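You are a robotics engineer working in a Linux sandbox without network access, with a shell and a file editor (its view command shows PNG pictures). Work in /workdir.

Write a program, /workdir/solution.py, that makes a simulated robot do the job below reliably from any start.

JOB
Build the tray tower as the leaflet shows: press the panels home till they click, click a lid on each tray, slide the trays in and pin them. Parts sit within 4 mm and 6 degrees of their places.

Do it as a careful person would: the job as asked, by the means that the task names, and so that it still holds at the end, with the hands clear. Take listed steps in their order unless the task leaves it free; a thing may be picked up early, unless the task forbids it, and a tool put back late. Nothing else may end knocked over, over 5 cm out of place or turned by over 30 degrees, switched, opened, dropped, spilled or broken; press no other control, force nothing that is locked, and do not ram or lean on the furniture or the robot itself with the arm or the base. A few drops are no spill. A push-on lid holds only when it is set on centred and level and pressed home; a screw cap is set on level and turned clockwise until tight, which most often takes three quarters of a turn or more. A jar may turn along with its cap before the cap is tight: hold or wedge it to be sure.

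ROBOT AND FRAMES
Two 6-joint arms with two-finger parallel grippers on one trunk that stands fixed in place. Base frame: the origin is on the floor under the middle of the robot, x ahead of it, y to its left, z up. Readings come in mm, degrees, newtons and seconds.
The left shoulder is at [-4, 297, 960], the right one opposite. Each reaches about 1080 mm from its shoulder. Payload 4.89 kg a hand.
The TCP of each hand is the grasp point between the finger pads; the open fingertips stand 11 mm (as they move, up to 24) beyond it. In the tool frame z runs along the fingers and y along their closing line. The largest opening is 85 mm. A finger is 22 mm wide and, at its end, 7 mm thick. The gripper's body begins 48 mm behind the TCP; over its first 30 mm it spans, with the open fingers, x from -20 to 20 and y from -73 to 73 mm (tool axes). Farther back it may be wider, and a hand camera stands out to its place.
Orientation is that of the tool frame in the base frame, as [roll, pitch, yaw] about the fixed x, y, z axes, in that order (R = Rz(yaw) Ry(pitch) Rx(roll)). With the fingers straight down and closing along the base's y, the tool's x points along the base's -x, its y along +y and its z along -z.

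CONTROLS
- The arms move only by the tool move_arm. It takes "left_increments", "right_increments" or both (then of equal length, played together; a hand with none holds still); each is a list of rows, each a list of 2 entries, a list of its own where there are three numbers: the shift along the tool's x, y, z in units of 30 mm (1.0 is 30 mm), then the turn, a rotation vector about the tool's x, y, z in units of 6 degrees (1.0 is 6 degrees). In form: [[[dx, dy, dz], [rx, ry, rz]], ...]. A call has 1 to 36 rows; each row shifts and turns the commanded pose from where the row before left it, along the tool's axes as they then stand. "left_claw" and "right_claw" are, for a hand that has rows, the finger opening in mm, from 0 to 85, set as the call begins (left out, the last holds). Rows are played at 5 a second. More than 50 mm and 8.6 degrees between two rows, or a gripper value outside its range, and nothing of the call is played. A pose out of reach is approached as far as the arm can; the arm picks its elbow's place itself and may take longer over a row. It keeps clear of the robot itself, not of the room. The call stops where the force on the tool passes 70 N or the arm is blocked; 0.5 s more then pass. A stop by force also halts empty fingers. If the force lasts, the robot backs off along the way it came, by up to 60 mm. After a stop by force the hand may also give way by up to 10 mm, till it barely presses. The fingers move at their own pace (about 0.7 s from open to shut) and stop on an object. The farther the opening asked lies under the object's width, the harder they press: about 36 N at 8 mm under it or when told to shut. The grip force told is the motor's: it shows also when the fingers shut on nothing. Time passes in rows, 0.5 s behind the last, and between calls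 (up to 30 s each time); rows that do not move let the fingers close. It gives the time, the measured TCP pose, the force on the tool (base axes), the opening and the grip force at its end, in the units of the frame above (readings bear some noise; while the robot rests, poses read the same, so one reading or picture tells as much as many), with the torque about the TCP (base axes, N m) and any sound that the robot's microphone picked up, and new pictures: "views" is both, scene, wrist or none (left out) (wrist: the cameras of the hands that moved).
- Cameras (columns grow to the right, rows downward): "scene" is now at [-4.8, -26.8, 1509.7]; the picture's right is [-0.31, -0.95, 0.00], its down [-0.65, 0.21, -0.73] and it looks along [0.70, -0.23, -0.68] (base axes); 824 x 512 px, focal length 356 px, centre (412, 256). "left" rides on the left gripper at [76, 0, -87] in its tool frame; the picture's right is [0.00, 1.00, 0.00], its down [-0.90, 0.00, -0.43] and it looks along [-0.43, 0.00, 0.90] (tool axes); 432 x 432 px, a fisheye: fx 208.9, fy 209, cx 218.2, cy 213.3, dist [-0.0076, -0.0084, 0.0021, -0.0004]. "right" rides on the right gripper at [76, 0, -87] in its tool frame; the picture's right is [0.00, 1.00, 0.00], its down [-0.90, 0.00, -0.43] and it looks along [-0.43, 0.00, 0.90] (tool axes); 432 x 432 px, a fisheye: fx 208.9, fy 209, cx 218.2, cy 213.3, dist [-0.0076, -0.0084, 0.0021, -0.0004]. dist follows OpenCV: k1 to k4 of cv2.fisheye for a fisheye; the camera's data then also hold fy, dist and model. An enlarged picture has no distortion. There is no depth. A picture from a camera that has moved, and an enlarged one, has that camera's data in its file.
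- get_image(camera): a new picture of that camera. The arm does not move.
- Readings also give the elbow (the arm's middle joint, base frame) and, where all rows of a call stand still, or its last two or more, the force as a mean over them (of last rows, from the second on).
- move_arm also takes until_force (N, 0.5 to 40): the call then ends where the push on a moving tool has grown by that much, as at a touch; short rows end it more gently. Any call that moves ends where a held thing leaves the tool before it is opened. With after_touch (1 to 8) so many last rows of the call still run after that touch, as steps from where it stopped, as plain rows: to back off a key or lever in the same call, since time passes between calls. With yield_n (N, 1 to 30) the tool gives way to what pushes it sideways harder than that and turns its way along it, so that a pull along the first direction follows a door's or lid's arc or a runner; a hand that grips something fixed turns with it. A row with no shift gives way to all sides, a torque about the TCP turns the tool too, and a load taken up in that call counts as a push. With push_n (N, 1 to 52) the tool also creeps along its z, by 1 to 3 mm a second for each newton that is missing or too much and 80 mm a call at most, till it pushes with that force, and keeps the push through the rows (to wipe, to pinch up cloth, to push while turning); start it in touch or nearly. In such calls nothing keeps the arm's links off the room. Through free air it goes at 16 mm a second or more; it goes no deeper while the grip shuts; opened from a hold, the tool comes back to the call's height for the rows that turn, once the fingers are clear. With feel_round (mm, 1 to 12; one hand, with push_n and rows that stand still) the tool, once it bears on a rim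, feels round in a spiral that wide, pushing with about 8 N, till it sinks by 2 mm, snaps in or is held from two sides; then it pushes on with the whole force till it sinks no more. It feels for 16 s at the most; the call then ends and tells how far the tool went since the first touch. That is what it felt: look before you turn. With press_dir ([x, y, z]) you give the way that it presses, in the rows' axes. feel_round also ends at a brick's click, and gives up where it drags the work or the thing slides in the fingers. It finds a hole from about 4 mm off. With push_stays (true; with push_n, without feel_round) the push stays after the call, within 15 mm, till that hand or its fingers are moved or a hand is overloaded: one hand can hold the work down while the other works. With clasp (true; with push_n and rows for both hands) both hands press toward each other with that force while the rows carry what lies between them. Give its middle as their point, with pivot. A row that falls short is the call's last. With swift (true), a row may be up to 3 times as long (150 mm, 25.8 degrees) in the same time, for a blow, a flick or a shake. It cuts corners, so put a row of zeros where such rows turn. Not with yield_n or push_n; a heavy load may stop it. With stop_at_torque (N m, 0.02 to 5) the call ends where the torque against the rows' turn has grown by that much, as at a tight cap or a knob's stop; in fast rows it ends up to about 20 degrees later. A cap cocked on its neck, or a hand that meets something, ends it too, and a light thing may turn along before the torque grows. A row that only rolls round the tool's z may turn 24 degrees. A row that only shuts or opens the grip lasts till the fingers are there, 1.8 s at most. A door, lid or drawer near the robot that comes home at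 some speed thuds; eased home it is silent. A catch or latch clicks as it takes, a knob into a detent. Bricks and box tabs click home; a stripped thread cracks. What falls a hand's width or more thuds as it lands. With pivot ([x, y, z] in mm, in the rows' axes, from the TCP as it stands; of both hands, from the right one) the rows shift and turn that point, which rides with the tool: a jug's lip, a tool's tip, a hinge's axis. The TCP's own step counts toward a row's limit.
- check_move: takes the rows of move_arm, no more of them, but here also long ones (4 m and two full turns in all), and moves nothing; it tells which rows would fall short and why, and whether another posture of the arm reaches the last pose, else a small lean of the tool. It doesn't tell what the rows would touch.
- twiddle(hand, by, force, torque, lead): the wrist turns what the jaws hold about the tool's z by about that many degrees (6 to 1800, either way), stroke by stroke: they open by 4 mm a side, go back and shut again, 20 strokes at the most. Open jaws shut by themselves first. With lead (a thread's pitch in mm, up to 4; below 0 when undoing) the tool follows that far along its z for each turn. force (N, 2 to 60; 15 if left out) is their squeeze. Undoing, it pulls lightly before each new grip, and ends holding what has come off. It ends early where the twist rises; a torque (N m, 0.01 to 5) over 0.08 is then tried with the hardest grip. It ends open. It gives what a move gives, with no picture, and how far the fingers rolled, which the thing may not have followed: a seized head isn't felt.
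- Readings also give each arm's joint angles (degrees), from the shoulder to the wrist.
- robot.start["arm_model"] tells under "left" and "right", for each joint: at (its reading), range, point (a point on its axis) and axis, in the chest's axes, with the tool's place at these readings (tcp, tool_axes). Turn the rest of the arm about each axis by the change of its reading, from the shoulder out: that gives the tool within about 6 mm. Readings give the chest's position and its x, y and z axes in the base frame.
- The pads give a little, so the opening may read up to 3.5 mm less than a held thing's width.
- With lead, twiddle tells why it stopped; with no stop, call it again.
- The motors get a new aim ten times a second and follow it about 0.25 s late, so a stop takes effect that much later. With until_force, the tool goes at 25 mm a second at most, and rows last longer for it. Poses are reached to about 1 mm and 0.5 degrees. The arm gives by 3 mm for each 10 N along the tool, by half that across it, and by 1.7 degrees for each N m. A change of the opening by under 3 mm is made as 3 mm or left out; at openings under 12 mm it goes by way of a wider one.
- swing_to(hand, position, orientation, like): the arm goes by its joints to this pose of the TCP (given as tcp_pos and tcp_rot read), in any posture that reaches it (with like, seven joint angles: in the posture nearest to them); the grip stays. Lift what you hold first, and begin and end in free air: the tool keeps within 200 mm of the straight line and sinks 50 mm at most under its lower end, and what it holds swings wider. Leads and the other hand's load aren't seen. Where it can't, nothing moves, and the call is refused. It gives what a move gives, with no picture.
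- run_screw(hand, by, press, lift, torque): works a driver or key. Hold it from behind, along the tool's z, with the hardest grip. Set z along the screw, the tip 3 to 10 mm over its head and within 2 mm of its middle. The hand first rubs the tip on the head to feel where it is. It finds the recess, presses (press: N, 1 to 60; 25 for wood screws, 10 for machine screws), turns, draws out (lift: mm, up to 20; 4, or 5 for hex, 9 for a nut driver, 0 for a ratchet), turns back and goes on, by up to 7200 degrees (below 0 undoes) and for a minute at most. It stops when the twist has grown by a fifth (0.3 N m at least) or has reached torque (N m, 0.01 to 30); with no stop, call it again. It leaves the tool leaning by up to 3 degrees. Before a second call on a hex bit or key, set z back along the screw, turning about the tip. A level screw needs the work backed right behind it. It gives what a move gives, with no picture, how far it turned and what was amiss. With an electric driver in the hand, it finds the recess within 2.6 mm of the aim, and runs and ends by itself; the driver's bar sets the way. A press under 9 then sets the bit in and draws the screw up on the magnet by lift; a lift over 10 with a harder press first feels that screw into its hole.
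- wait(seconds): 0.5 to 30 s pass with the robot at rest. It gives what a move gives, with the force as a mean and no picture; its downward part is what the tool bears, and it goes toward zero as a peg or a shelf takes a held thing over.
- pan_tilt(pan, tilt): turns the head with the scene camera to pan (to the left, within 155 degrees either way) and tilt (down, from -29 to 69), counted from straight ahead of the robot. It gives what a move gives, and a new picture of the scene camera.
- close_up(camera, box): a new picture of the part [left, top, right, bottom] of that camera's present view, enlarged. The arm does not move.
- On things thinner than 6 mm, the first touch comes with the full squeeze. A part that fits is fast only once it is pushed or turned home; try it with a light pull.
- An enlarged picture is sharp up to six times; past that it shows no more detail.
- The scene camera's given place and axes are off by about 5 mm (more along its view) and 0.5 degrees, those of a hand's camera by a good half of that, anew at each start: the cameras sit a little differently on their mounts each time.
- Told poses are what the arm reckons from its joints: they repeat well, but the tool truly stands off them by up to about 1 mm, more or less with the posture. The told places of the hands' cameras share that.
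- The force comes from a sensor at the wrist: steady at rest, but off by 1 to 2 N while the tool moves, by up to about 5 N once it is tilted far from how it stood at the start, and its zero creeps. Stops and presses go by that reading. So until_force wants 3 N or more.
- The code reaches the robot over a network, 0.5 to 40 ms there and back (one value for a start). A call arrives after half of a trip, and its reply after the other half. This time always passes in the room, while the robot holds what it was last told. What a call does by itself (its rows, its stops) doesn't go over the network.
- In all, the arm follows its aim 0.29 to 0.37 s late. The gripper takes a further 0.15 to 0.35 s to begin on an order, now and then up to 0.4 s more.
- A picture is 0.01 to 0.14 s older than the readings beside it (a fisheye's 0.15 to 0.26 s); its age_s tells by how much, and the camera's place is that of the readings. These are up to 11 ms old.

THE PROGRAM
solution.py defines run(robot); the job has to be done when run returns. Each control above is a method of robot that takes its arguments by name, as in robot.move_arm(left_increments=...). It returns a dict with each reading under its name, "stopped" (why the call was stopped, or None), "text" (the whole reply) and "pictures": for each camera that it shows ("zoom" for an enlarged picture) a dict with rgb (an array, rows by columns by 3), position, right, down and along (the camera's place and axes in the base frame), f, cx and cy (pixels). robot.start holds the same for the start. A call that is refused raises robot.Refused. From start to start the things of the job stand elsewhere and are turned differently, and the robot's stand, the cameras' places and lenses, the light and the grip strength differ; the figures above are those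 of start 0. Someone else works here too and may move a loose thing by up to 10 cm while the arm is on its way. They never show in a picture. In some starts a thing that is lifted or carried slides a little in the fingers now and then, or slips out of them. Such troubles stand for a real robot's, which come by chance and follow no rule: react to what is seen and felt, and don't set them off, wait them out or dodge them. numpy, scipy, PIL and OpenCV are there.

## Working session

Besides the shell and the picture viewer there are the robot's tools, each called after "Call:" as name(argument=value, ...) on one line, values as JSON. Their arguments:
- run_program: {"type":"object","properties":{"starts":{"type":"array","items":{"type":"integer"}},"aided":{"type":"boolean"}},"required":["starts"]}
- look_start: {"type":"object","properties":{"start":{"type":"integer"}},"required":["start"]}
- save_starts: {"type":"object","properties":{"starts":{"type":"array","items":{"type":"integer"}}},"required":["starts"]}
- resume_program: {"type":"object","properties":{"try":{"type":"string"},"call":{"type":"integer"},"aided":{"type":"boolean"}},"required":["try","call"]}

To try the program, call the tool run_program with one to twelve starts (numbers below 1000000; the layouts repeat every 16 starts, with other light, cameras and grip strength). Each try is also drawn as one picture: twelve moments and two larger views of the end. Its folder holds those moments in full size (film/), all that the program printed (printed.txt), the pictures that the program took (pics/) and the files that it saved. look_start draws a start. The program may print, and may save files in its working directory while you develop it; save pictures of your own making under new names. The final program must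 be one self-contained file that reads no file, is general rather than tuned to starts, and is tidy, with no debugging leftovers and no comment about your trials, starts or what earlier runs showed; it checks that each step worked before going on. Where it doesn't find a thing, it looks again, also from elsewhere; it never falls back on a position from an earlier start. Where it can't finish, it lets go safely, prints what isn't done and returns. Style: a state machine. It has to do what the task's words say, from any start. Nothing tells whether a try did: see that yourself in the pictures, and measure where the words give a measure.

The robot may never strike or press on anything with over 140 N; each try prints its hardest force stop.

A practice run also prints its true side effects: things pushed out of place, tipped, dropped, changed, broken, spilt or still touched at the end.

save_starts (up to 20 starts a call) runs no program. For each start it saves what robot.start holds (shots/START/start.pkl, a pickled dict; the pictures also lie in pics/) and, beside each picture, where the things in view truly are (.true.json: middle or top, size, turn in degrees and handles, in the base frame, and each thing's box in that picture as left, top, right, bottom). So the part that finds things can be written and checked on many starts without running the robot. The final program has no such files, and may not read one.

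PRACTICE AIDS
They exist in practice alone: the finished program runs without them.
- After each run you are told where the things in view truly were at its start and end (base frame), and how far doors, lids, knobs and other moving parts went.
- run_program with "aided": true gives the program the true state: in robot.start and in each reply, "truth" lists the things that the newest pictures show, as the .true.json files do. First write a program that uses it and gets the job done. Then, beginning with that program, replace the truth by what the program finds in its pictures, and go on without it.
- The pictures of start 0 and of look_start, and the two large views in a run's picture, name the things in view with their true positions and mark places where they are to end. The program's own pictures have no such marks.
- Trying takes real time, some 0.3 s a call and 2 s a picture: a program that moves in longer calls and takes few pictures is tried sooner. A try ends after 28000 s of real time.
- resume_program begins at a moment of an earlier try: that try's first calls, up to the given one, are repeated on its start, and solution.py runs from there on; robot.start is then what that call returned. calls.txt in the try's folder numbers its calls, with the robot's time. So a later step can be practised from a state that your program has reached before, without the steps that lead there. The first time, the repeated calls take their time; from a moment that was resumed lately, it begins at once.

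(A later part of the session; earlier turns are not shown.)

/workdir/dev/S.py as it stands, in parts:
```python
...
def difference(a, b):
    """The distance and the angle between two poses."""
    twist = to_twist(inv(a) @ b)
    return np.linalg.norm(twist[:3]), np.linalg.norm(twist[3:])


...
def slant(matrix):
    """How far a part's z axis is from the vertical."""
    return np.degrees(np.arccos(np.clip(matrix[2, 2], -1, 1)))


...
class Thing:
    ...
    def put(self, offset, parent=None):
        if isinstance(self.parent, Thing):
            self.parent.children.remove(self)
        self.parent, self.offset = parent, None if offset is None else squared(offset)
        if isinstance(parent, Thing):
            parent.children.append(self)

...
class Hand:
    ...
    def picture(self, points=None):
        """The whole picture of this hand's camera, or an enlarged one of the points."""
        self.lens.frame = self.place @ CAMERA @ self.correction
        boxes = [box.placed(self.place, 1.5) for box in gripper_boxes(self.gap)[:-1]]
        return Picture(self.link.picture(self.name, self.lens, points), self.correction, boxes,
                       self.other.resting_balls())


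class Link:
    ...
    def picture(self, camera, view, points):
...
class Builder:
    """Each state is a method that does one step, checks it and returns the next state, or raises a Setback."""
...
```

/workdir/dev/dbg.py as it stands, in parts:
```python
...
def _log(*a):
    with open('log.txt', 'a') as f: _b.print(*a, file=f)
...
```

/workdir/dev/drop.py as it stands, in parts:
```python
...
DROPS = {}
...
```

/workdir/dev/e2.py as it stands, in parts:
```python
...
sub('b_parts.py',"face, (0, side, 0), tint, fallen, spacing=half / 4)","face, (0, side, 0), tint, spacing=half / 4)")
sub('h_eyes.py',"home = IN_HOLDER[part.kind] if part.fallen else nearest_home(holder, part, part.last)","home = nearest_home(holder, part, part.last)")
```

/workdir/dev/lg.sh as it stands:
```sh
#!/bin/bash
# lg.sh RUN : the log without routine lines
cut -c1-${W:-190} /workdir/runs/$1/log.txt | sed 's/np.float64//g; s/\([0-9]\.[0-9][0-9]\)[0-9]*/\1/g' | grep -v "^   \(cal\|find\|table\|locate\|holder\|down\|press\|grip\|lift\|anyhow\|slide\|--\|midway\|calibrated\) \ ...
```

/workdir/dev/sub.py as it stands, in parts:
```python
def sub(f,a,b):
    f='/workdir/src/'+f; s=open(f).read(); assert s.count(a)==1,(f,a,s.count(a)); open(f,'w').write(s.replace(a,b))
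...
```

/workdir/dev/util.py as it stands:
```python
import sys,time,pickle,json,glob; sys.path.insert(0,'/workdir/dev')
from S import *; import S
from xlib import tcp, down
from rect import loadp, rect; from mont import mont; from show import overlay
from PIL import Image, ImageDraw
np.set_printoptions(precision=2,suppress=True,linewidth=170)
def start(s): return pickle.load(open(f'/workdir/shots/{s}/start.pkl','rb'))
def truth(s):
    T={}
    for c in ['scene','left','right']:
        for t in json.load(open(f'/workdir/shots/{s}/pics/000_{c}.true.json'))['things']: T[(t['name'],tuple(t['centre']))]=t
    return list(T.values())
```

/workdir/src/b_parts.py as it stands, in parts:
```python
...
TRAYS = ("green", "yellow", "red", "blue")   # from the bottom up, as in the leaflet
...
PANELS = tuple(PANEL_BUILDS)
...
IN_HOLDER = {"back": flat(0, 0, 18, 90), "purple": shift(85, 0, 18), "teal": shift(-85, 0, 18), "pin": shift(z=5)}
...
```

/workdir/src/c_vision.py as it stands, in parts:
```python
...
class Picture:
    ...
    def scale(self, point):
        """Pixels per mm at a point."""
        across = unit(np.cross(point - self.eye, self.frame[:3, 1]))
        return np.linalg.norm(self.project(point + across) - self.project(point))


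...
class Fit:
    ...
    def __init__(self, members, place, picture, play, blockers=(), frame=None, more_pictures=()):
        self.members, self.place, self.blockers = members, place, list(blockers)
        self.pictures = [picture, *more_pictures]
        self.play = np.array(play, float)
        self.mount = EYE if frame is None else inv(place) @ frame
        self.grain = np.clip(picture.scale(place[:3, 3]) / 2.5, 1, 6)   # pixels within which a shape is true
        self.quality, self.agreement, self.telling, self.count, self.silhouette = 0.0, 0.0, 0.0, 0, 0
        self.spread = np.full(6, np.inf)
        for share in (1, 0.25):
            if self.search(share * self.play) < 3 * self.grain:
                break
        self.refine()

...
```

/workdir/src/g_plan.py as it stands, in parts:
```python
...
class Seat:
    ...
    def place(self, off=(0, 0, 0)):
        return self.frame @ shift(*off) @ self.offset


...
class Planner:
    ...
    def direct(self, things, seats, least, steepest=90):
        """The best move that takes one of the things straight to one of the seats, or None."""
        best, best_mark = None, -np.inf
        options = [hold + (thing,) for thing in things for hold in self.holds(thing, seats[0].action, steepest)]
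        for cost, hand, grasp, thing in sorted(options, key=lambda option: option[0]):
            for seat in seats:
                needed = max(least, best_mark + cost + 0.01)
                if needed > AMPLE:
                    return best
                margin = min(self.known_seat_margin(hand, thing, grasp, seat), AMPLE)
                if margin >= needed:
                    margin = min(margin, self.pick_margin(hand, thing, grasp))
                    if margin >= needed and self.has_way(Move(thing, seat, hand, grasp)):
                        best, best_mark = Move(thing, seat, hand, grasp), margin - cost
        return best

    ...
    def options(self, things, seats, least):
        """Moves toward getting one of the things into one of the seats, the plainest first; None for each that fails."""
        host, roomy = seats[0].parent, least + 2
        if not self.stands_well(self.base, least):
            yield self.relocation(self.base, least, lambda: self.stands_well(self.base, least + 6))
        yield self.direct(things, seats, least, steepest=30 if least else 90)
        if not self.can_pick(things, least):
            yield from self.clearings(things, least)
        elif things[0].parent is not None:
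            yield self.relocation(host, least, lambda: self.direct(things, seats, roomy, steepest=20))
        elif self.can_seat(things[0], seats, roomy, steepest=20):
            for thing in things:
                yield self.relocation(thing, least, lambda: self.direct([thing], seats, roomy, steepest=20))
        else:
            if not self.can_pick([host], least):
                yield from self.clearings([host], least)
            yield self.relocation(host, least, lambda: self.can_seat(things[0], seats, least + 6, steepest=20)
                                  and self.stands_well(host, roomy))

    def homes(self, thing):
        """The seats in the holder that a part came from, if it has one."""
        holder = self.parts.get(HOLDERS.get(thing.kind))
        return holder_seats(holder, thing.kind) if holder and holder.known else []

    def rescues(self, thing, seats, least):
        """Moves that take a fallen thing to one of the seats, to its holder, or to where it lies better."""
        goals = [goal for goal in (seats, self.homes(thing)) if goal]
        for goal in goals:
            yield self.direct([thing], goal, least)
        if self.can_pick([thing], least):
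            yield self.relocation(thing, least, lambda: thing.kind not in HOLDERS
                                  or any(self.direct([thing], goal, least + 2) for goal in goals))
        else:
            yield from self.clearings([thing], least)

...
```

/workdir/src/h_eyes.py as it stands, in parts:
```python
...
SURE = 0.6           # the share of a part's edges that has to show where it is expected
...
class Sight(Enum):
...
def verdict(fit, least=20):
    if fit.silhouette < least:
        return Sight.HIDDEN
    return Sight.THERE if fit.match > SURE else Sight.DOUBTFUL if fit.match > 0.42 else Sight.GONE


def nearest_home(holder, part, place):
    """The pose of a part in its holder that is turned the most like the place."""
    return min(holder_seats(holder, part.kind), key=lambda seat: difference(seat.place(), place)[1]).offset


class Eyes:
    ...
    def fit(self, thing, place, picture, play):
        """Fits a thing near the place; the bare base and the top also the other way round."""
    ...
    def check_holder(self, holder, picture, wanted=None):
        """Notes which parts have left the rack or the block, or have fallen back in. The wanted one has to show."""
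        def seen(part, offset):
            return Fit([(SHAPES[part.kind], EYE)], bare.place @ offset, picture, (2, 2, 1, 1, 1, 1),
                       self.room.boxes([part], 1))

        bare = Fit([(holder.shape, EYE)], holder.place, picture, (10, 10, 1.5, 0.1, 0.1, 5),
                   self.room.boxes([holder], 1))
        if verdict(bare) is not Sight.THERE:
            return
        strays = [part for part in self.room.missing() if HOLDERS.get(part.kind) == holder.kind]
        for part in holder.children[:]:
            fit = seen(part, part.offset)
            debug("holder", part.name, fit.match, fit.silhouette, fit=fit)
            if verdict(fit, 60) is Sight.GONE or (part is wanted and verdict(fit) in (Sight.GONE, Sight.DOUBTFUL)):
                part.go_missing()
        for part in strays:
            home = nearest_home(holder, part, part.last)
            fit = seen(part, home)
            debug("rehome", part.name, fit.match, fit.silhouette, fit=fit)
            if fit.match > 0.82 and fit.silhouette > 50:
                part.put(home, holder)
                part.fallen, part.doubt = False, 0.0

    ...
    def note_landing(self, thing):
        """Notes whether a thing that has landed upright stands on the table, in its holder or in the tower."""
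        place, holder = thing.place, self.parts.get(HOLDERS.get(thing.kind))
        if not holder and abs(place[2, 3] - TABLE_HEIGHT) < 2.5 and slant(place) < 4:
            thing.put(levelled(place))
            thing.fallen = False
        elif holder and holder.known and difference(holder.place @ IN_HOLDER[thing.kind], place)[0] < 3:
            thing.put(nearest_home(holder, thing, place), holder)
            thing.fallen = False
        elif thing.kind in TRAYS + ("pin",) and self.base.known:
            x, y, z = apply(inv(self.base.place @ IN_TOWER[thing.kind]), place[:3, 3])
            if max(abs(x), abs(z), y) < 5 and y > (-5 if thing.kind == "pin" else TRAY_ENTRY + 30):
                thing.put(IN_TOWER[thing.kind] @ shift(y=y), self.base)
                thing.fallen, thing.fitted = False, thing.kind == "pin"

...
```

Call:
run_program(starts=[17,18,21,22,24,25,26,27], aided=true)

```text
start 17: the program ran to its end; ended at 581 s after 287 calls; force stops 0; side effects: none; picture: runs/021_start17/film.png
truly, at the start (base frame, mm): tower base middle [639.0, 518.0, 749.0], turned -39.0 degrees; green drill tray middle [752.0, 204.0, 747.0], turned -53.0 degrees; yellow drill tray middle [606.0, 316.0, 747.0], turned 149.0 degrees; red drill tray middle [786.0, 77.0, 747.0], turned -31.0 degrees; blue drill tray middle [698.0, 286.0, 747.0], turned -41.0 degrees; locking pin middle [349.0, 574.0, 815.0], turned -17.0 degrees; teal tower side middle [447.0, 773.0, 822.0], turned -53.0 degrees; tower back middle [496.0, 707.0, 822.0], turned -53.0 degrees; purple tower side middle [546.0, 641.0, 822.0], turned -53.0 degrees; tower top middle [459.0, 407.0, 754.0], turned -49.0 degrees; tray lid middle [894.0, 333.0, 747.0], turned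 -29.0 degrees; tray lid middle [738.0, 452.0, 747.0], turned -38.0 degrees; tray lid middle [980.0, 287.0, 747.0], turned 138.0 degrees; tray lid middle [807.0, 398.0, 747.0], turned -49.0 degrees; roof knob middle [233.0, 986.0, 770.0], turned -45.0 degrees; pin block middle [349.0, 574.0, 762.0], turned -17.0 degrees
truly, at the end (base frame, mm): tower base middle [638.0, 519.0, 749.0], turned -39.0 degrees; green drill tray middle [752.0, 204.0, 747.0], turned -53.0 degrees; yellow drill tray middle [606.0, 316.0, 747.0], turned 149.0 degrees; red drill tray middle [786.0, 77.0, 747.0], turned -31.0 degrees; blue drill tray middle [698.0, 286.0, 747.0], turned -41.0 degrees; locking pin middle [349.0, 574.0, 815.0], turned -17.0 degrees; teal tower side middle [623.0, 545.0, 822.0], turned -39.0 degrees; tower back middle [675.0, 564.0, 822.0], turned -39.0 degrees; purple tower side middle [667.0, 509.0, 822.0], turned -39.0 degrees; tower top middle [647.0, 530.0, 904.0], turned -39.0 degrees; tray lid middle [894.0, 333.0, 747.0], turned -29.0 degrees; tray lid middle [738.0, 452.0, 747.0], turned -38.0 degrees; tray lid middle [980.0, 287.0, 747.0], turned 138.0 degrees; tray lid middle [807.0, 398.0, 747.0], turned -49.0 degrees; pin block middle [349.0, 574.0, 762.0], turned -17.0 degrees
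pick: the back does not come up
carry: the left hand was stopped on its way: the held thing left the tool (induced)
carry: the left hand was stopped on its way: the held thing left the tool (induced)
The tray tower is built and pinned.

start 18: the program ran to its end; ended at 826 s after 393 calls; force stops 0; side effects: none; picture: runs/021_start18/film.png
truly, at the start (base frame, mm): tower base middle [773.0, -150.0, 749.0], turned -83.0 degrees; green drill tray middle [601.0, -421.0, 747.0], turned -89.0 degrees; yellow drill tray middle [574.0, -188.0, 747.0], turned 65.0 degrees; red drill tray middle [609.0, -510.0, 747.0], turned -91.0 degrees; blue drill tray middle [585.0, -344.0, 747.0], turned -84.0 degrees; locking pin middle [576.0, 125.0, 815.0], turned -109.0 degrees; teal tower side middle [764.0, 157.0, 822.0], turned -76.0 degrees; tower back middle [785.0, 77.0, 822.0], turned -76.0 degrees; purple tower side middle [805.0, -3.0, 822.0], turned -76.0 degrees; tower top middle [633.0, 22.0, 754.0], turned 93.0 degrees; tray lid middle [753.0, -429.0, 747.0], turned 8.0 degrees; tray lid middle [822.0, -302.0, 747.0], turned -106.0 degrees; tray lid middle [885.0, -514.0, 747.0], turned -180.0 degrees; tray lid middle [874.0, -405.0, 747.0], turned 108.0 degrees; pin block middle [576.0, 125.0, 762.0], turned -109.0 degrees; panel rack middle [785.0, 77.0, 749.0], turned -76.0 degrees
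truly, at the end (base frame, mm): tower base middle [775.0, -150.0, 749.0], turned -83.0 degrees; green drill tray middle [601.0, -421.0, 747.0], turned -89.0 degrees; yellow drill tray middle [574.0, -188.0, 747.0], turned 65.0 degrees; red drill tray middle [609.0, -510.0, 747.0], turned -91.0 degrees; blue drill tray middle [585.0, -344.0, 747.0], turned -84.0 degrees; locking pin middle [576.0, 125.0, 815.0], turned -109.0 degrees; teal tower side middle [781.0, -120.0, 822.0], turned -83.0 degrees; tower back middle [833.0, -143.0, 822.0], turned -83.0 degrees; purple tower side middle [788.0, -177.0, 822.0], turned -83.0 degrees; tower top middle [789.0, -148.0, 904.0], turned -83.0 degrees; tray lid middle [753.0, -429.0, 747.0], turned 8.0 degrees; tray lid middle [822.0, -302.0, 747.0], turned -106.0 degrees; tray lid middle [885.0, -514.0, 747.0], turned -180.0 degrees; tray lid middle [874.0, -405.0, 747.0], turned 108.0 degrees
carry: the right hand was stopped on its way: the held thing left the tool (induced)
search: cannot find: back
pick: the purple does not come up
carry: the right hand was stopped on its way: the held thing left the tool (induced)
The tray tower is built and pinned.

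start 21: the program ran to its end; ended at 455 s after 266 calls; force stops 0; side effects: none; picture: runs/021_start21/film.png
truly, at the start (base frame, mm): tower base middle [797.0, -143.0, 749.0], turned -90.0 degrees; green drill tray middle [694.0, -458.0, 747.0], turned -86.0 degrees; yellow drill tray middle [629.0, -237.0, 747.0], turned 83.0 degrees; red drill tray middle [692.0, -564.0, 747.0], turned 82.0 degrees; blue drill tray middle [656.0, -374.0, 747.0], turned -88.0 degrees; locking pin middle [611.0, 64.0, 815.0], turned -106.0 degrees; teal tower side middle [891.0, 141.0, 822.0], turned -97.0 degrees; tower back middle [881.0, 59.0, 822.0], turned -97.0 degrees; purple tower side middle [871.0, -23.0, 822.0], turned -97.0 degrees; tower top middle [638.0, -108.0, 754.0], turned -151.0 degrees; tray lid middle [986.0, -352.0, 747.0], turned 126.0 degrees; tray lid middle [868.0, -245.0, 747.0], turned -89.0 degrees; tray lid middle [871.0, -497.0, 747.0], turned -146.0 degrees; tray lid middle [827.0, -354.0, 747.0], turned -113.0 degrees; pin block middle [611.0, 64.0, 762.0], turned -106.0 degrees; panel rack middle [881.0, 59.0, 749.0], turned -97.0 degrees
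truly, at the end (base frame, mm): tower base middle [797.0, -143.0, 749.0], turned -90.0 degrees; green drill tray middle [694.0, -458.0, 747.0], turned -86.0 degrees; yellow drill tray middle [629.0, -237.0, 747.0], turned 83.0 degrees; red drill tray middle [692.0, -564.0, 747.0], turned 82.0 degrees; blue drill tray middle [656.0, -374.0, 747.0], turned -88.0 degrees; locking pin middle [611.0, 64.0, 815.0], turned -106.0 degrees; teal tower side middle [890.0, 141.0, 822.0], turned -97.0 degrees; tower back middle [875.0, 60.0, 822.0], turned 83.0 degrees; purple tower side middle [871.0, -23.0, 822.0], turned -97.0 degrees; tower top middle [638.0, -108.0, 754.0], turned -151.0 degrees; tray lid middle [986.0, -352.0, 747.0], turned 126.0 degrees; tray lid middle [868.0, -245.0, 747.0], turned -89.0 degrees; tray lid middle [871.0, -497.0, 747.0], turned -146.0 degrees; tray lid middle [827.0, -354.0, 747.0], turned -113.0 degrees
carry: the right hand was stopped on its way: the held thing left the tool (induced)
pick: the teal does not come up
plan: no hand gets at the back part
plan: no hand gets at the back part
plan: no hand gets at the back part
plan: no hand gets at the back part
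Not done: back, purple, teal, top

start 22: the program ran to its end; ended at 935 s after 481 calls; force stops 0; side effects: none; picture: runs/021_start22/film.png
truly, at the start (base frame, mm): tower base middle [823.0, -223.0, 749.0], turned -109.0 degrees; green drill tray middle [729.0, -535.0, 747.0], turned -90.0 degrees; yellow drill tray middle [638.0, -321.0, 747.0], turned 134.0 degrees; red drill tray middle [700.0, -637.0, 747.0], turned -87.0 degrees; blue drill tray middle [678.0, -445.0, 747.0], turned 81.0 degrees; locking pin middle [690.0, 30.0, 815.0], turned -63.0 degrees; teal tower side middle [867.0, 79.0, 822.0], turned -93.0 degrees; tower back middle [864.0, -3.0, 822.0], turned -93.0 degrees; purple tower side middle [860.0, -86.0, 822.0], turned -93.0 degrees; tower top middle [639.0, -96.0, 754.0], turned -108.0 degrees; tray lid middle [898.0, -532.0, 747.0], turned -94.0 degrees; tray lid middle [795.0, -361.0, 747.0], turned 97.0 degrees; tray lid middle [913.0, -624.0, 747.0], turned -105.0 degrees; tray lid middle [815.0, -450.0, 747.0], turned -86.0 degrees; pin block middle [690.0, 30.0, 762.0], turned -63.0 degrees; panel rack middle [864.0, -3.0, 749.0], turned -93.0 degrees
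truly, at the end (base frame, mm): tower base middle [823.0, -223.0, 749.0], turned -109.0 degrees; green drill tray middle [729.0, -535.0, 747.0], turned -90.0 degrees; yellow drill tray middle [638.0, -321.0, 747.0], turned 134.0 degrees; red drill tray middle [700.0, -637.0, 747.0], turned -87.0 degrees; blue drill tray middle [678.0, -445.0, 747.0], turned 81.0 degrees; locking pin middle [687.0, 34.0, 815.0], turned -59.0 degrees; teal tower side middle [863.0, 42.0, 763.0], turned -83.0 degrees; tower back middle [878.0, -242.0, 822.0], turned -109.0 degrees; purple tower side middle [823.0, -253.0, 822.0], turned -109.0 degrees; tower top middle [639.0, -96.0, 754.0], turned -108.0 degrees; tray lid middle [898.0, -532.0, 747.0], turned -94.0 degrees; tray lid middle [795.0, -361.0, 747.0], turned 97.0 degrees; tray lid middle [913.0, -624.0, 747.0], turned -105.0 degrees; tray lid middle [815.0, -450.0, 747.0], turned -86.0 degrees
carry: the right hand was stopped on its way: the held thing left the tool (induced)
carry: the right hand was stopped on its way: the held thing left the tool (induced)
carry: the right hand was stopped on its way: the held thing left the tool (induced)
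plan: no hand gets at the teal part
plan: no hand gets at the teal part
plan: no hand gets at the teal part
Not done: teal, top

start 24: the program ran to its end; ended at 603 s after 311 calls; force stops 0; side effects: none; picture: runs/021_start24/film.png
truly, at the start (base frame, mm): tower base middle [823.0, -122.0, 749.0], turned 87.0 degrees; green drill tray middle [656.0, -430.0, 747.0], turned -89.0 degrees; yellow drill tray middle [618.0, -249.0, 747.0], turned 74.0 degrees; red drill tray middle [649.0, -530.0, 747.0], turned 61.0 degrees; blue drill tray middle [638.0, -354.0, 747.0], turned -90.0 degrees; locking pin middle [613.0, 85.0, 815.0], turned -88.0 degrees; teal tower side middle [835.0, 154.0, 822.0], turned -89.0 degrees; tower back middle [836.0, 71.0, 822.0], turned -89.0 degrees; purple tower side middle [836.0, -11.0, 822.0], turned -89.0 degrees; tower top middle [629.0, -83.0, 754.0], turned -164.0 degrees; tray lid middle [914.0, -417.0, 747.0], turned -95.0 degrees; tray lid middle [801.0, -249.0, 747.0], turned -80.0 degrees; tray lid middle [976.0, -521.0, 747.0], turned -30.0 degrees; tray lid middle [795.0, -359.0, 747.0], turned -68.0 degrees; pin block middle [613.0, 85.0, 762.0], turned -88.0 degrees; panel rack middle [836.0, 71.0, 749.0], turned -89.0 degrees
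truly, at the end (base frame, mm): tower base middle [802.0, -122.0, 749.0], turned -90.0 degrees; green drill tray middle [656.0, -430.0, 747.0], turned -89.0 degrees; yellow drill tray middle [618.0, -249.0, 747.0], turned 74.0 degrees; red drill tray middle [649.0, -530.0, 747.0], turned 61.0 degrees; blue drill tray middle [638.0, -354.0, 747.0], turned -90.0 degrees; locking pin middle [613.0, 85.0, 815.0], turned -88.0 degrees; teal tower side middle [813.0, -93.0, 822.0], turned -90.0 degrees; tower back middle [861.0, -122.0, 822.0], turned -91.0 degrees; purple tower side middle [812.0, -150.0, 822.0], turned -90.0 degrees; tower top middle [817.0, -121.0, 904.0], turned -91.0 degrees; tray lid middle [914.0, -417.0, 747.0], turned -95.0 degrees; tray lid middle [801.0, -249.0, 747.0], turned -80.0 degrees; tray lid middle [976.0, -521.0, 747.0], turned -30.0 degrees; tray lid middle [795.0, -359.0, 747.0], turned -68.0 degrees
pick: the back does not come up
carry: the left hand was stopped on its way: the held thing left the tool (induced)
The tray tower is built and pinned.

start 25: the program ran to its end; ended at 516 s after 262 calls; force stops 0; side effects: none; picture: runs/021_start25/film.png
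truly, at the start (base frame, mm): tower base middle [819.0, -205.0, 749.0], turned 19.0 degrees; green drill tray middle [747.0, -448.0, 747.0], turned -89.0 degrees; yellow drill tray middle [678.0, -215.0, 747.0], turned 8.0 degrees; red drill tray middle [605.0, -446.0, 747.0], turned -105.0 degrees; blue drill tray middle [630.0, -341.0, 747.0], turned -113.0 degrees; locking pin middle [611.0, 106.0, 815.0], turned -107.0 degrees; teal tower side middle [811.0, 110.0, 822.0], turned -103.0 degrees; tower back middle [792.0, 30.0, 822.0], turned -103.0 degrees; purple tower side middle [773.0, -51.0, 822.0], turned -103.0 degrees; tower top middle [593.0, -28.0, 754.0], turned -23.0 degrees; tray lid middle [954.0, -541.0, 747.0], turned 3.0 degrees; tray lid middle [573.0, -165.0, 747.0], turned 90.0 degrees; tray lid middle [864.0, -540.0, 747.0], turned -174.0 degrees; tray lid middle [826.0, -351.0, 747.0], turned -88.0 degrees; pin block middle [611.0, 106.0, 762.0], turned -107.0 degrees; panel rack middle [792.0, 30.0, 749.0], turned -103.0 degrees
truly, at the end (base frame, mm): tower base middle [818.0, -205.0, 749.0], turned 20.0 degrees; green drill tray middle [747.0, -448.0, 747.0], turned -89.0 degrees; yellow drill tray middle [678.0, -215.0, 747.0], turned 8.0 degrees; red drill tray middle [605.0, -446.0, 747.0], turned -105.0 degrees; blue drill tray middle [630.0, -341.0, 747.0], turned -113.0 degrees; locking pin middle [611.0, 106.0, 815.0], turned -107.0 degrees; teal tower side middle [788.0, -205.0, 822.0], turned 20.0 degrees; tower back middle [798.0, -150.0, 822.0], turned 19.0 degrees; purple tower side middle [842.0, -186.0, 822.0], turned 19.0 degrees; tower top middle [813.0, -191.0, 904.0], turned 20.0 degrees; tray lid middle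 [954.0, -541.0, 747.0], turned 3.0 degrees; tray lid middle [573.0, -165.0, 747.0], turned 90.0 degrees; tray lid middle [864.0, -540.0, 747.0], turned -174.0 degrees; tray lid middle [826.0, -351.0, 747.0], turned -88.0 degrees
carry: the right hand was stopped on its way: the held thing left the tool (induced)
pick: the back does not stand in its holder
pick: the purple does not come up
pick: the teal does not come up
The tray tower is built and pinned.

start 26: the program ran to its end; ended at 620 s after 317 calls; force stops 0; side effects: none; picture: runs/021_start26/film.png
truly, at the start (base frame, mm): tower base middle [814.0, -170.0, 749.0], turned 7.0 degrees; green drill tray middle [684.0, -442.0, 747.0], turned -92.0 degrees; yellow drill tray middle [567.0, -221.0, 747.0], turned 96.0 degrees; red drill tray middle [590.0, -539.0, 747.0], turned -119.0 degrees; blue drill tray middle [654.0, -331.0, 747.0], turned 4.0 degrees; locking pin middle [670.0, 142.0, 815.0], turned -66.0 degrees; teal tower side middle [832.0, 155.0, 822.0], turned -102.0 degrees; tower back middle [814.0, 75.0, 822.0], turned -102.0 degrees; purple tower side middle [796.0, -6.0, 822.0], turned -102.0 degrees; tower top middle [590.0, 9.0, 754.0], turned -100.0 degrees; tray lid middle [868.0, -392.0, 747.0], turned -14.0 degrees; tray lid middle [748.0, -334.0, 747.0], turned -79.0 degrees; tray lid middle [883.0, -503.0, 747.0], turned -102.0 degrees; tray lid middle [654.0, -122.0, 747.0], turned 153.0 degrees; pin block middle [670.0, 142.0, 762.0], turned -66.0 degrees; panel rack middle [814.0, 75.0, 749.0], turned -102.0 degrees
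truly, at the end (base frame, mm): tower base middle [814.0, -170.0, 749.0], turned 7.0 degrees; green drill tray middle [684.0, -442.0, 747.0], turned -92.0 degrees; yellow drill tray middle [567.0, -221.0, 747.0], turned 96.0 degrees; red drill tray middle [590.0, -539.0, 747.0], turned -119.0 degrees; blue drill tray middle [654.0, -331.0, 747.0], turned 4.0 degrees; locking pin middle [670.0, 142.0, 815.0], turned -66.0 degrees; teal tower side middle [784.0, -164.0, 822.0], turned 6.0 degrees; tower back middle [807.0, -112.0, 822.0], turned 7.0 degrees; purple tower side middle [841.0, -157.0, 822.0], turned 7.0 degrees; tower top middle [812.0, -156.0, 904.0], turned 7.0 degrees; tray lid middle [868.0, -392.0, 747.0], turned -14.0 degrees; tray lid middle [748.0, -334.0, 747.0], turned -79.0 degrees; tray lid middle [883.0, -503.0, 747.0], turned -102.0 degrees; tray lid middle [655.0, -124.0, 747.0], turned 151.0 degrees
carry: the right hand was stopped on its way: the held thing left the tool (induced)
carry: the right hand was stopped on its way: the held thing left the tool (induced)
carry: the right hand was stopped on its way: the held thing left the tool (induced)
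pick: the top does not come up
The tray tower is built and pinned.

start 27: the program ran to its end; ended at 366 s after 214 calls; force stops 0; side effects: none; picture: runs/021_start27/film.png
truly, at the start (base frame, mm): tower base middle [773.0, -217.0, 749.0], turned -75.0 degrees; green drill tray middle [675.0, -535.0, 747.0], turned -104.0 degrees; yellow drill tray middle [852.0, -349.0, 747.0], turned 101.0 degrees; red drill tray middle [720.0, -654.0, 747.0], turned 64.0 degrees; blue drill tray middle [684.0, -406.0, 747.0], turned 9.0 degrees; locking pin middle [624.0, 49.0, 815.0], turned -52.0 degrees; teal tower side middle [797.0, 78.0, 822.0], turned -77.0 degrees; tower back middle [816.0, -2.0, 822.0], turned -77.0 degrees; purple tower side middle [835.0, -83.0, 822.0], turned -77.0 degrees; tower top middle [603.0, -102.0, 754.0], turned -158.0 degrees; tray lid middle [824.0, -524.0, 747.0], turned -86.0 degrees; tray lid middle [575.0, -301.0, 747.0], turned 85.0 degrees; tray lid middle [968.0, -532.0, 747.0], turned 8.0 degrees; tray lid middle [878.0, -429.0, 747.0], turned -91.0 degrees; pin block middle [624.0, 49.0, 762.0], turned -52.0 degrees; panel rack middle [816.0, -2.0, 749.0], turned -77.0 degrees
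truly, at the end (base frame, mm): tower base middle [773.0, -216.0, 749.0], turned -75.0 degrees; green drill tray middle [675.0, -535.0, 747.0], turned -104.0 degrees; yellow drill tray middle [852.0, -349.0, 747.0], turned 101.0 degrees; red drill tray middle [720.0, -654.0, 747.0], turned 64.0 degrees; blue drill tray middle [684.0, -406.0, 747.0], turned 9.0 degrees; locking pin middle [624.0, 49.0, 815.0], turned -52.0 degrees; teal tower side middle [775.0, -186.0, 822.0], turned -75.0 degrees; tower back middle [829.0, -201.0, 822.0], turned -75.0 degrees; purple tower side middle [789.0, -241.0, 822.0], turned -75.0 degrees; tower top middle [787.0, -212.0, 904.0], turned -75.0 degrees; tray lid middle [824.0, -524.0, 747.0], turned -86.0 degrees; tray lid middle [575.0, -301.0, 747.0], turned 85.0 degrees; tray lid middle [968.0, -532.0, 747.0], turned 8.0 degrees; tray lid middle [878.0, -429.0, 747.0], turned -91.0 degrees
pick: the back does not come up
pick: the purple does not come up
pick: the teal does not come up
The tray tower is built and pinned.
```

```bash
cd /workdir && grep -l CRASH runs/021*/log.txt; W=170 dev/lg.sh 021_start21 | uniq | head -32; echo; W=170 dev/lg.sh 021_start22 | uniq | grep -A14 "DROP teal"; grep -c . runs/021_start18/log.txt;  W=170 dev/lg.sh 021_start18 | grep -B8 -A3 "cannot find"
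```

```text
{'back': [(92.43)], 'purple': [(86.55)], 'teal': [(43.41)]}
   move back base right (30, 6.0, 24, 3.0, False, (0, 0, 10)) 17.37 30.00 
   DROP back 92.43 [ 840.7   31.9 1056.1]
carry: the right hand was stopped on its way: the held thing left the tool (induced)
   rehome back 0.02 86 #10.2
   rehome back 0.01 76 #11.1
   rehome teal 0.43 65 #11.2
   rehome back 0.03 86 #12.1
   rehome teal 0.43 69 #12.2
   rehome back 0.08 116 #13.1
   rehome teal 0.88 22 #13.2
   hunt back ((0.94), 527, array([795.58,  62.3 , 753.13]), (100.94)) #11.4
   examine back 3 ((0.81), 527, array([795.41,  60.78, 754.46]), (99.88)) TRUE-prior [ 1.6 -0.8  0.1] -fit [ 1.6 -0.8  0.1] 
   hunt teal ((0.93), 283, array([891.47, 143.67, 817.91]), (2.67)) #11.5
   examine teal 1 ((0.87), 255, array([891.22, 142.79, 820.01]), (0.27)) TRUE-prior [1.8 0.  2. ] -fit [1.8 0.  2. ] tilt 
   move teal rack left (10, 6.0, 24, 1.0, False, (0, 0, 10)) 30.00 30.00 
   DROP teal 43.41 [890.  143.4 948.1]
pick: the teal does not come up
   rehome teal 0.89 121 #22.1
   move back None left (90, 68, 82, 3.0, False, array([ 0.  ,  0.  , 16.12])) 30.00 10.40 
   load back slid [-0.47 -0.44 -0.05  0.   -0.03  0.05] 0.74 0.76 0.69 155 TRUE-prior [ 1.3 -0.3 -0.8] -fit [ 1.8  0.1 -0.7] tilt 100 99.80 #24.0
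   load back slid [ 0.02  0.14 -0.48  0.    0.11  0.01] 0.87 0.92 0.87 155 TRUE-prior [ 1.7  0.8 -1. ] -fit [ 1.7  0.7 -0.5] tilt 90 89.70 #25.0
   examine back 3 ((0.75), 553, array([753.42,  49.05, 742.83]), (90.34)) TRUE-prior [0.2 0.4 0. ] -fit [0.2 0.4 0. ] tilt 9
   move back rack right (45, 30, 44, 6, False, array([-9.46,  0.  , 21.97])) 14.41 30.00 
   load back slid [ 4.89  0.02 -2.1   0.02 -3.96 -0.04] 0.49 0.62 0.63 148 TRUE-prior [ 1.4 -0.3 -1.5] -fit [ 1.8 -0.3 -2. ] tilt 90 86.60 #28.0
   load back firm [-1.33  0.21  0.54  0.14  2.99 -0.13] 0.98 0.98 0.95 161 TRUE-prior [ 1.6 -0.1 -2.1] -fit [-0.9 -0.  -0.4] tilt 3 3.00 #29.0
   load back slid [-1.91  0.23  1.68  0.03  2.76 -0.07] 0.73 0.86 0.89 160 TRUE-prior [-1.6 -1.  -0.4] -fit [-3.2 -1.1  0.1] tilt 0 2.90 #30.0
plan: no hand gets at the back part
   rehome back 0.59 125 #33.2
   rehome back 0.57 138 #34.2
   rehome back 0.42 93 #35.2
   hunt back ((0.66), 394, array([874.44,  60.45, 819.98]), (4.58)) #33.3

   DROP teal 71.80 [849.5 -16.1 946.5]
carry: the right hand was stopped on its way: the held thing left the tool (induced)
   rehome teal 0.07 89 #36.0
   rehome teal 0.12 110 #37.0
   rehome teal 0.01 99 #38.0
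   rehome teal 0.01 131 #39.0
   hunt teal ((0.96), 658, array([858.62,  -2.54, 762.87]), (89.57)) #37.2
   examine teal 3 ((0.79), 691, array([858.01,  -2.69, 763.74]), (90.17)) TRUE-prior [ 0.7 -0.1 -0.7] -fit [ 0.7 -0.1 -0.7] t
plan: no hand gets at the teal part
   move teal None right (90, 30, 44, 8, False, array([ 0.  ,  0.  , 22.79])) 30.00 28.00 
   load teal firm [-0.51 -0.03  0.48 -0.    0.15  0.02] 1.00 1.00 1.00 17 TRUE-prior [ 0.4 -0.4  0.2] -fit [ 0.9 -0.3 -0.5] tilt 90 89.90 #47.0
   load teal slid [ 2.55 -0.33 -1.46  0.02 -3.4  -0.1 ] 0.78 1.00 1.00 17 TRUE-prior [0.6 0.3 0.7] -fit [-0.6  0.5  6.9] tilt 89 93.20 #48.0
   examine teal 3 ((0.54), 632, array([863.74,  41.54, 762.96]), (90.31)) TRUE-prior [-0.  -0.8  0.4] -fit [-0.  -0.8  0.4] 
   rehome teal 0.02 145 #50.0
   rehome teal 0.14 80 #51.0
587
   hunt back ((0.90), 107, array([766.02, -51.27, 887.48]), (2.08)) #34.0
   examine back 3 ((0.18), 674, array([768.17, -50.03, 887.93]), (2.68)) TRUE-prior [ -3.4  84.9 -51. ] -fit [ -3.4  84.9 
   rehome back 0.14 125 #37.2
   rehome back 0.11 126 #38.2
   rehome back 0.10 126 #39.2
   rehome back 0.36 85 #40.2
   hunt back ((0.45), 324, array([741.04,  75.31, 791.37]), (42.13)) #38.3
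   rehome back 0.14 126 #41.2
search: cannot find: back
   rehome back 0.18 126 #42.2
   rehome back 0.12 99 #43.2
   rehome back 0.00 137 #44.2
```

```bash
cd /workdir && W=150 dev/lg.sh 021_start21 | grep -v rehome | tail -n +21 | cut -c1-140 | uniq | head -16; echo;  W=150 dev/lg.sh 021_start22 | grep -v rehome | tail -12; grep -n "holder teal" runs/021_start21/log.txt | head -5; cd dev; python3 v.py 021_start21 10 30 33 021_start22 49 021_start18 34 38
```

```text
   hunt back ((0.66), 394, array([874.44,  60.45, 819.98]), (4.58)) #33.3
   examine back 3 ((0.78), 769, array([874.63,  60.4 , 821.08]), (5.05)) TRUE-prior [-0.5  0.4  0.9] -f
plan: no hand gets at the back part
   hunt back ((0.60), 390, array([874.44,  60.26, 820.33]), (4.56)) #43.3
   examine back 3 ((0.78), 793, array([874.81,  60.51, 820.85]), (5.03)) TRUE-prior [-0.4  0.5  1.1] -f
plan: no hand gets at the back part
Not done: back, purple, teal, top

search: cannot find: teal
search: cannot find: teal
search: cannot find: teal
search: cannot find: teal
search: cannot find: teal
search: cannot find: teal
search: cannot find: teal
search: cannot find: teal
search: cannot find: teal
search: cannot find: teal
search: cannot find: teal
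Not done: teal, top
27:   holder teal 0.72 106 #6.2
40:   holder teal 0.89 64 #7.2
67:   holder teal 0.96 126 #9.2
78:   holder teal 0.42 68 #10.1
215:   holder teal 0.96 125 #32.1
```

View /workdir/m0.png

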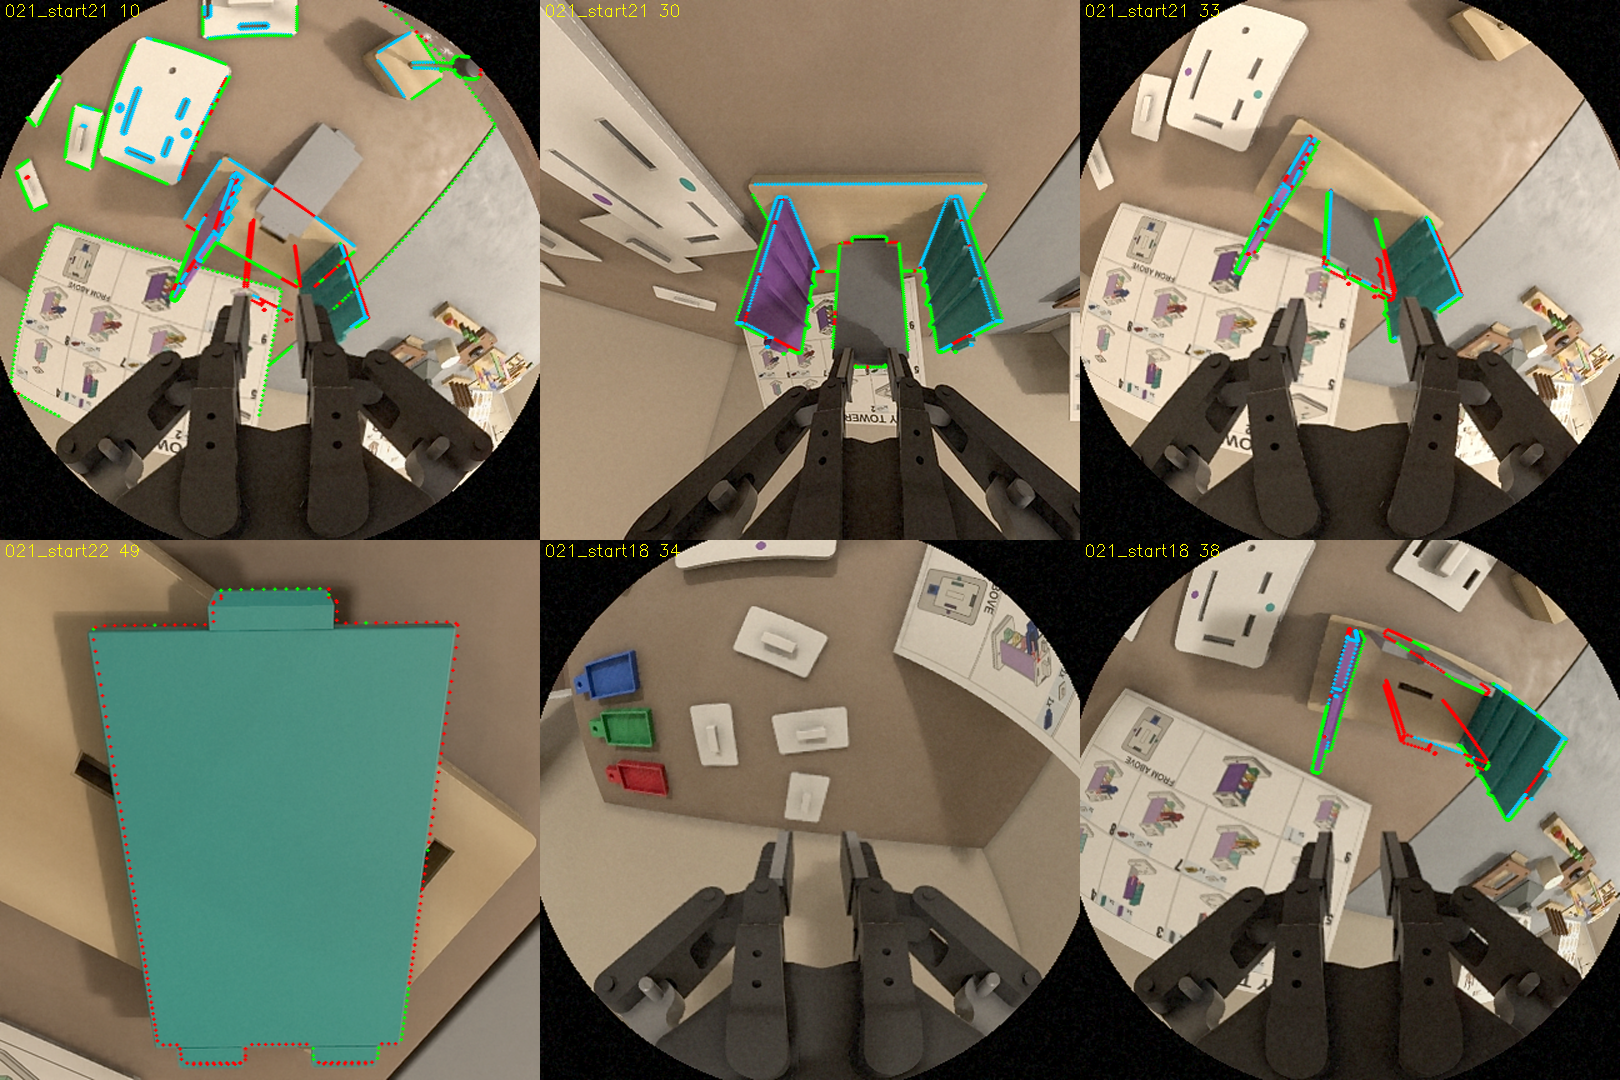

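```bash
cd /workdir/dev && cat > e3.py <<'EOF'
from sub import *
sub('c_vision.py',"""        self.grain = np.clip(picture.scale(place[:3, 3]) / 2.5, 1, 6)   # pixels within which a shape is true
""","""        exactness = 0.8 if more_pictures else 0.4   # how true a shape is; views from several sides differ a little
        self.grain = np.clip(exactness * picture.scale(place[:3, 3]), 1, 6)
""")
sub('h_eyes.py',"""            if verdict(fit, 60) is Sight.GONE or (part is wanted and verdict(fit) in (Sight.GONE, Sight.DOUBTFUL)):
""","""            needed, least = (SURE, 20) if part is wanted else (0.3, 60)
            if fit.match < needed and fit.silhouette >= least:
""")
sub('h_eyes.py',"""        elif holder and holder.known and difference(holder.place @ IN_HOLDER[thing.kind], place)[0] < 3:
            thing.put(nearest_home(holder, thing, place), holder)
            thing.fallen = False
""","""        elif holder and holder.known and difference(holder.place @ IN_HOLDER[thing.kind], place)[0] < 5:
            if slant(place) < 1.5:
                thing.put(nearest_home(holder, thing, place), holder)
                thing.fallen = False
""")
sub('g_plan.py',"""        host, roomy = seats[0].parent, least + 2
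""","""        host, roomy, steepest = seats[0].parent, least + 2, 20 if least else 40
""")
s=open('/workdir/src/g_plan.py').read(); s=s.replace("steepest=20)","steepest)"); open('/workdir/src/g_plan.py','w').write(s)
sub('g_plan.py',"""        goals = [goal for goal in (seats, self.homes(thing)) if goal]
""","""        homes = self.homes(thing)[:1 if least and thing.kind in PANELS else None]   # best the way round that it came
        goals = [goal for goal in (seats, homes) if goal]
""")
EOF
python3 e3.py && grep -n "steepest" ../src/g_plan.py | cut -c1-150 && cat > drop3.py <<'EOF'


# dev: whole job; the pin, one tray and one lid are dropped
def run(robot):
    rng = np.random.default_rng(int(robot.start['pictures']['scene']['rgb'].sum()) % 100000)
    d = lambda: rng.choice([rng.uniform(35, 55), rng.uniform(55, 110), rng.uniform(110, 300)])
    DROPS['pin'] = [rng.uniform(45, 200), d()]
    DROPS[TRAYS[rng.integers(4)]] = [d()]
    DROPS['lid'] = [d()]
    _log(DROPS)
    Builder(robot).run()
EOF
cd .. && ./build.sh dev/dbg.py dev/drop.py dev/drop3.py && python3 -c "import solution"
```

```text
217:    def holds(self, thing, action, steepest=90):
222:                   if action is not State.PRESS or (abs(grasp.lean) <= steepest and not grasp.askew)]
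230:    def direct(self, things, seats, least, steepest=90):
233:        options = [hold + (thing,) for thing in things for hold in self.holds(thing, seats[0].action, steepest)]
246:    def can_seat(self, thing, seats, least, steepest=90):
249:                   for _, hand, grasp in self.holds(thing, seats[0].action, steepest) for seat in seats)
321:        host, roomy, steepest = seats[0].parent, least + 2, 20 if least else 40
324:        yield self.direct(things, seats, least, steepest=30 if least else 90)
328:            yield self.relocation(host, least, lambda: self.direct(things, seats, roomy, steepest))
329:        elif self.can_seat(things[0], seats, roomy, steepest):
331:                yield self.relocation(thing, least, lambda: self.direct([thing], seats, roomy, steepest))
335:            yield self.relocation(host, least, lambda: self.can_seat(things[0], seats, least + 6, steepest)
```

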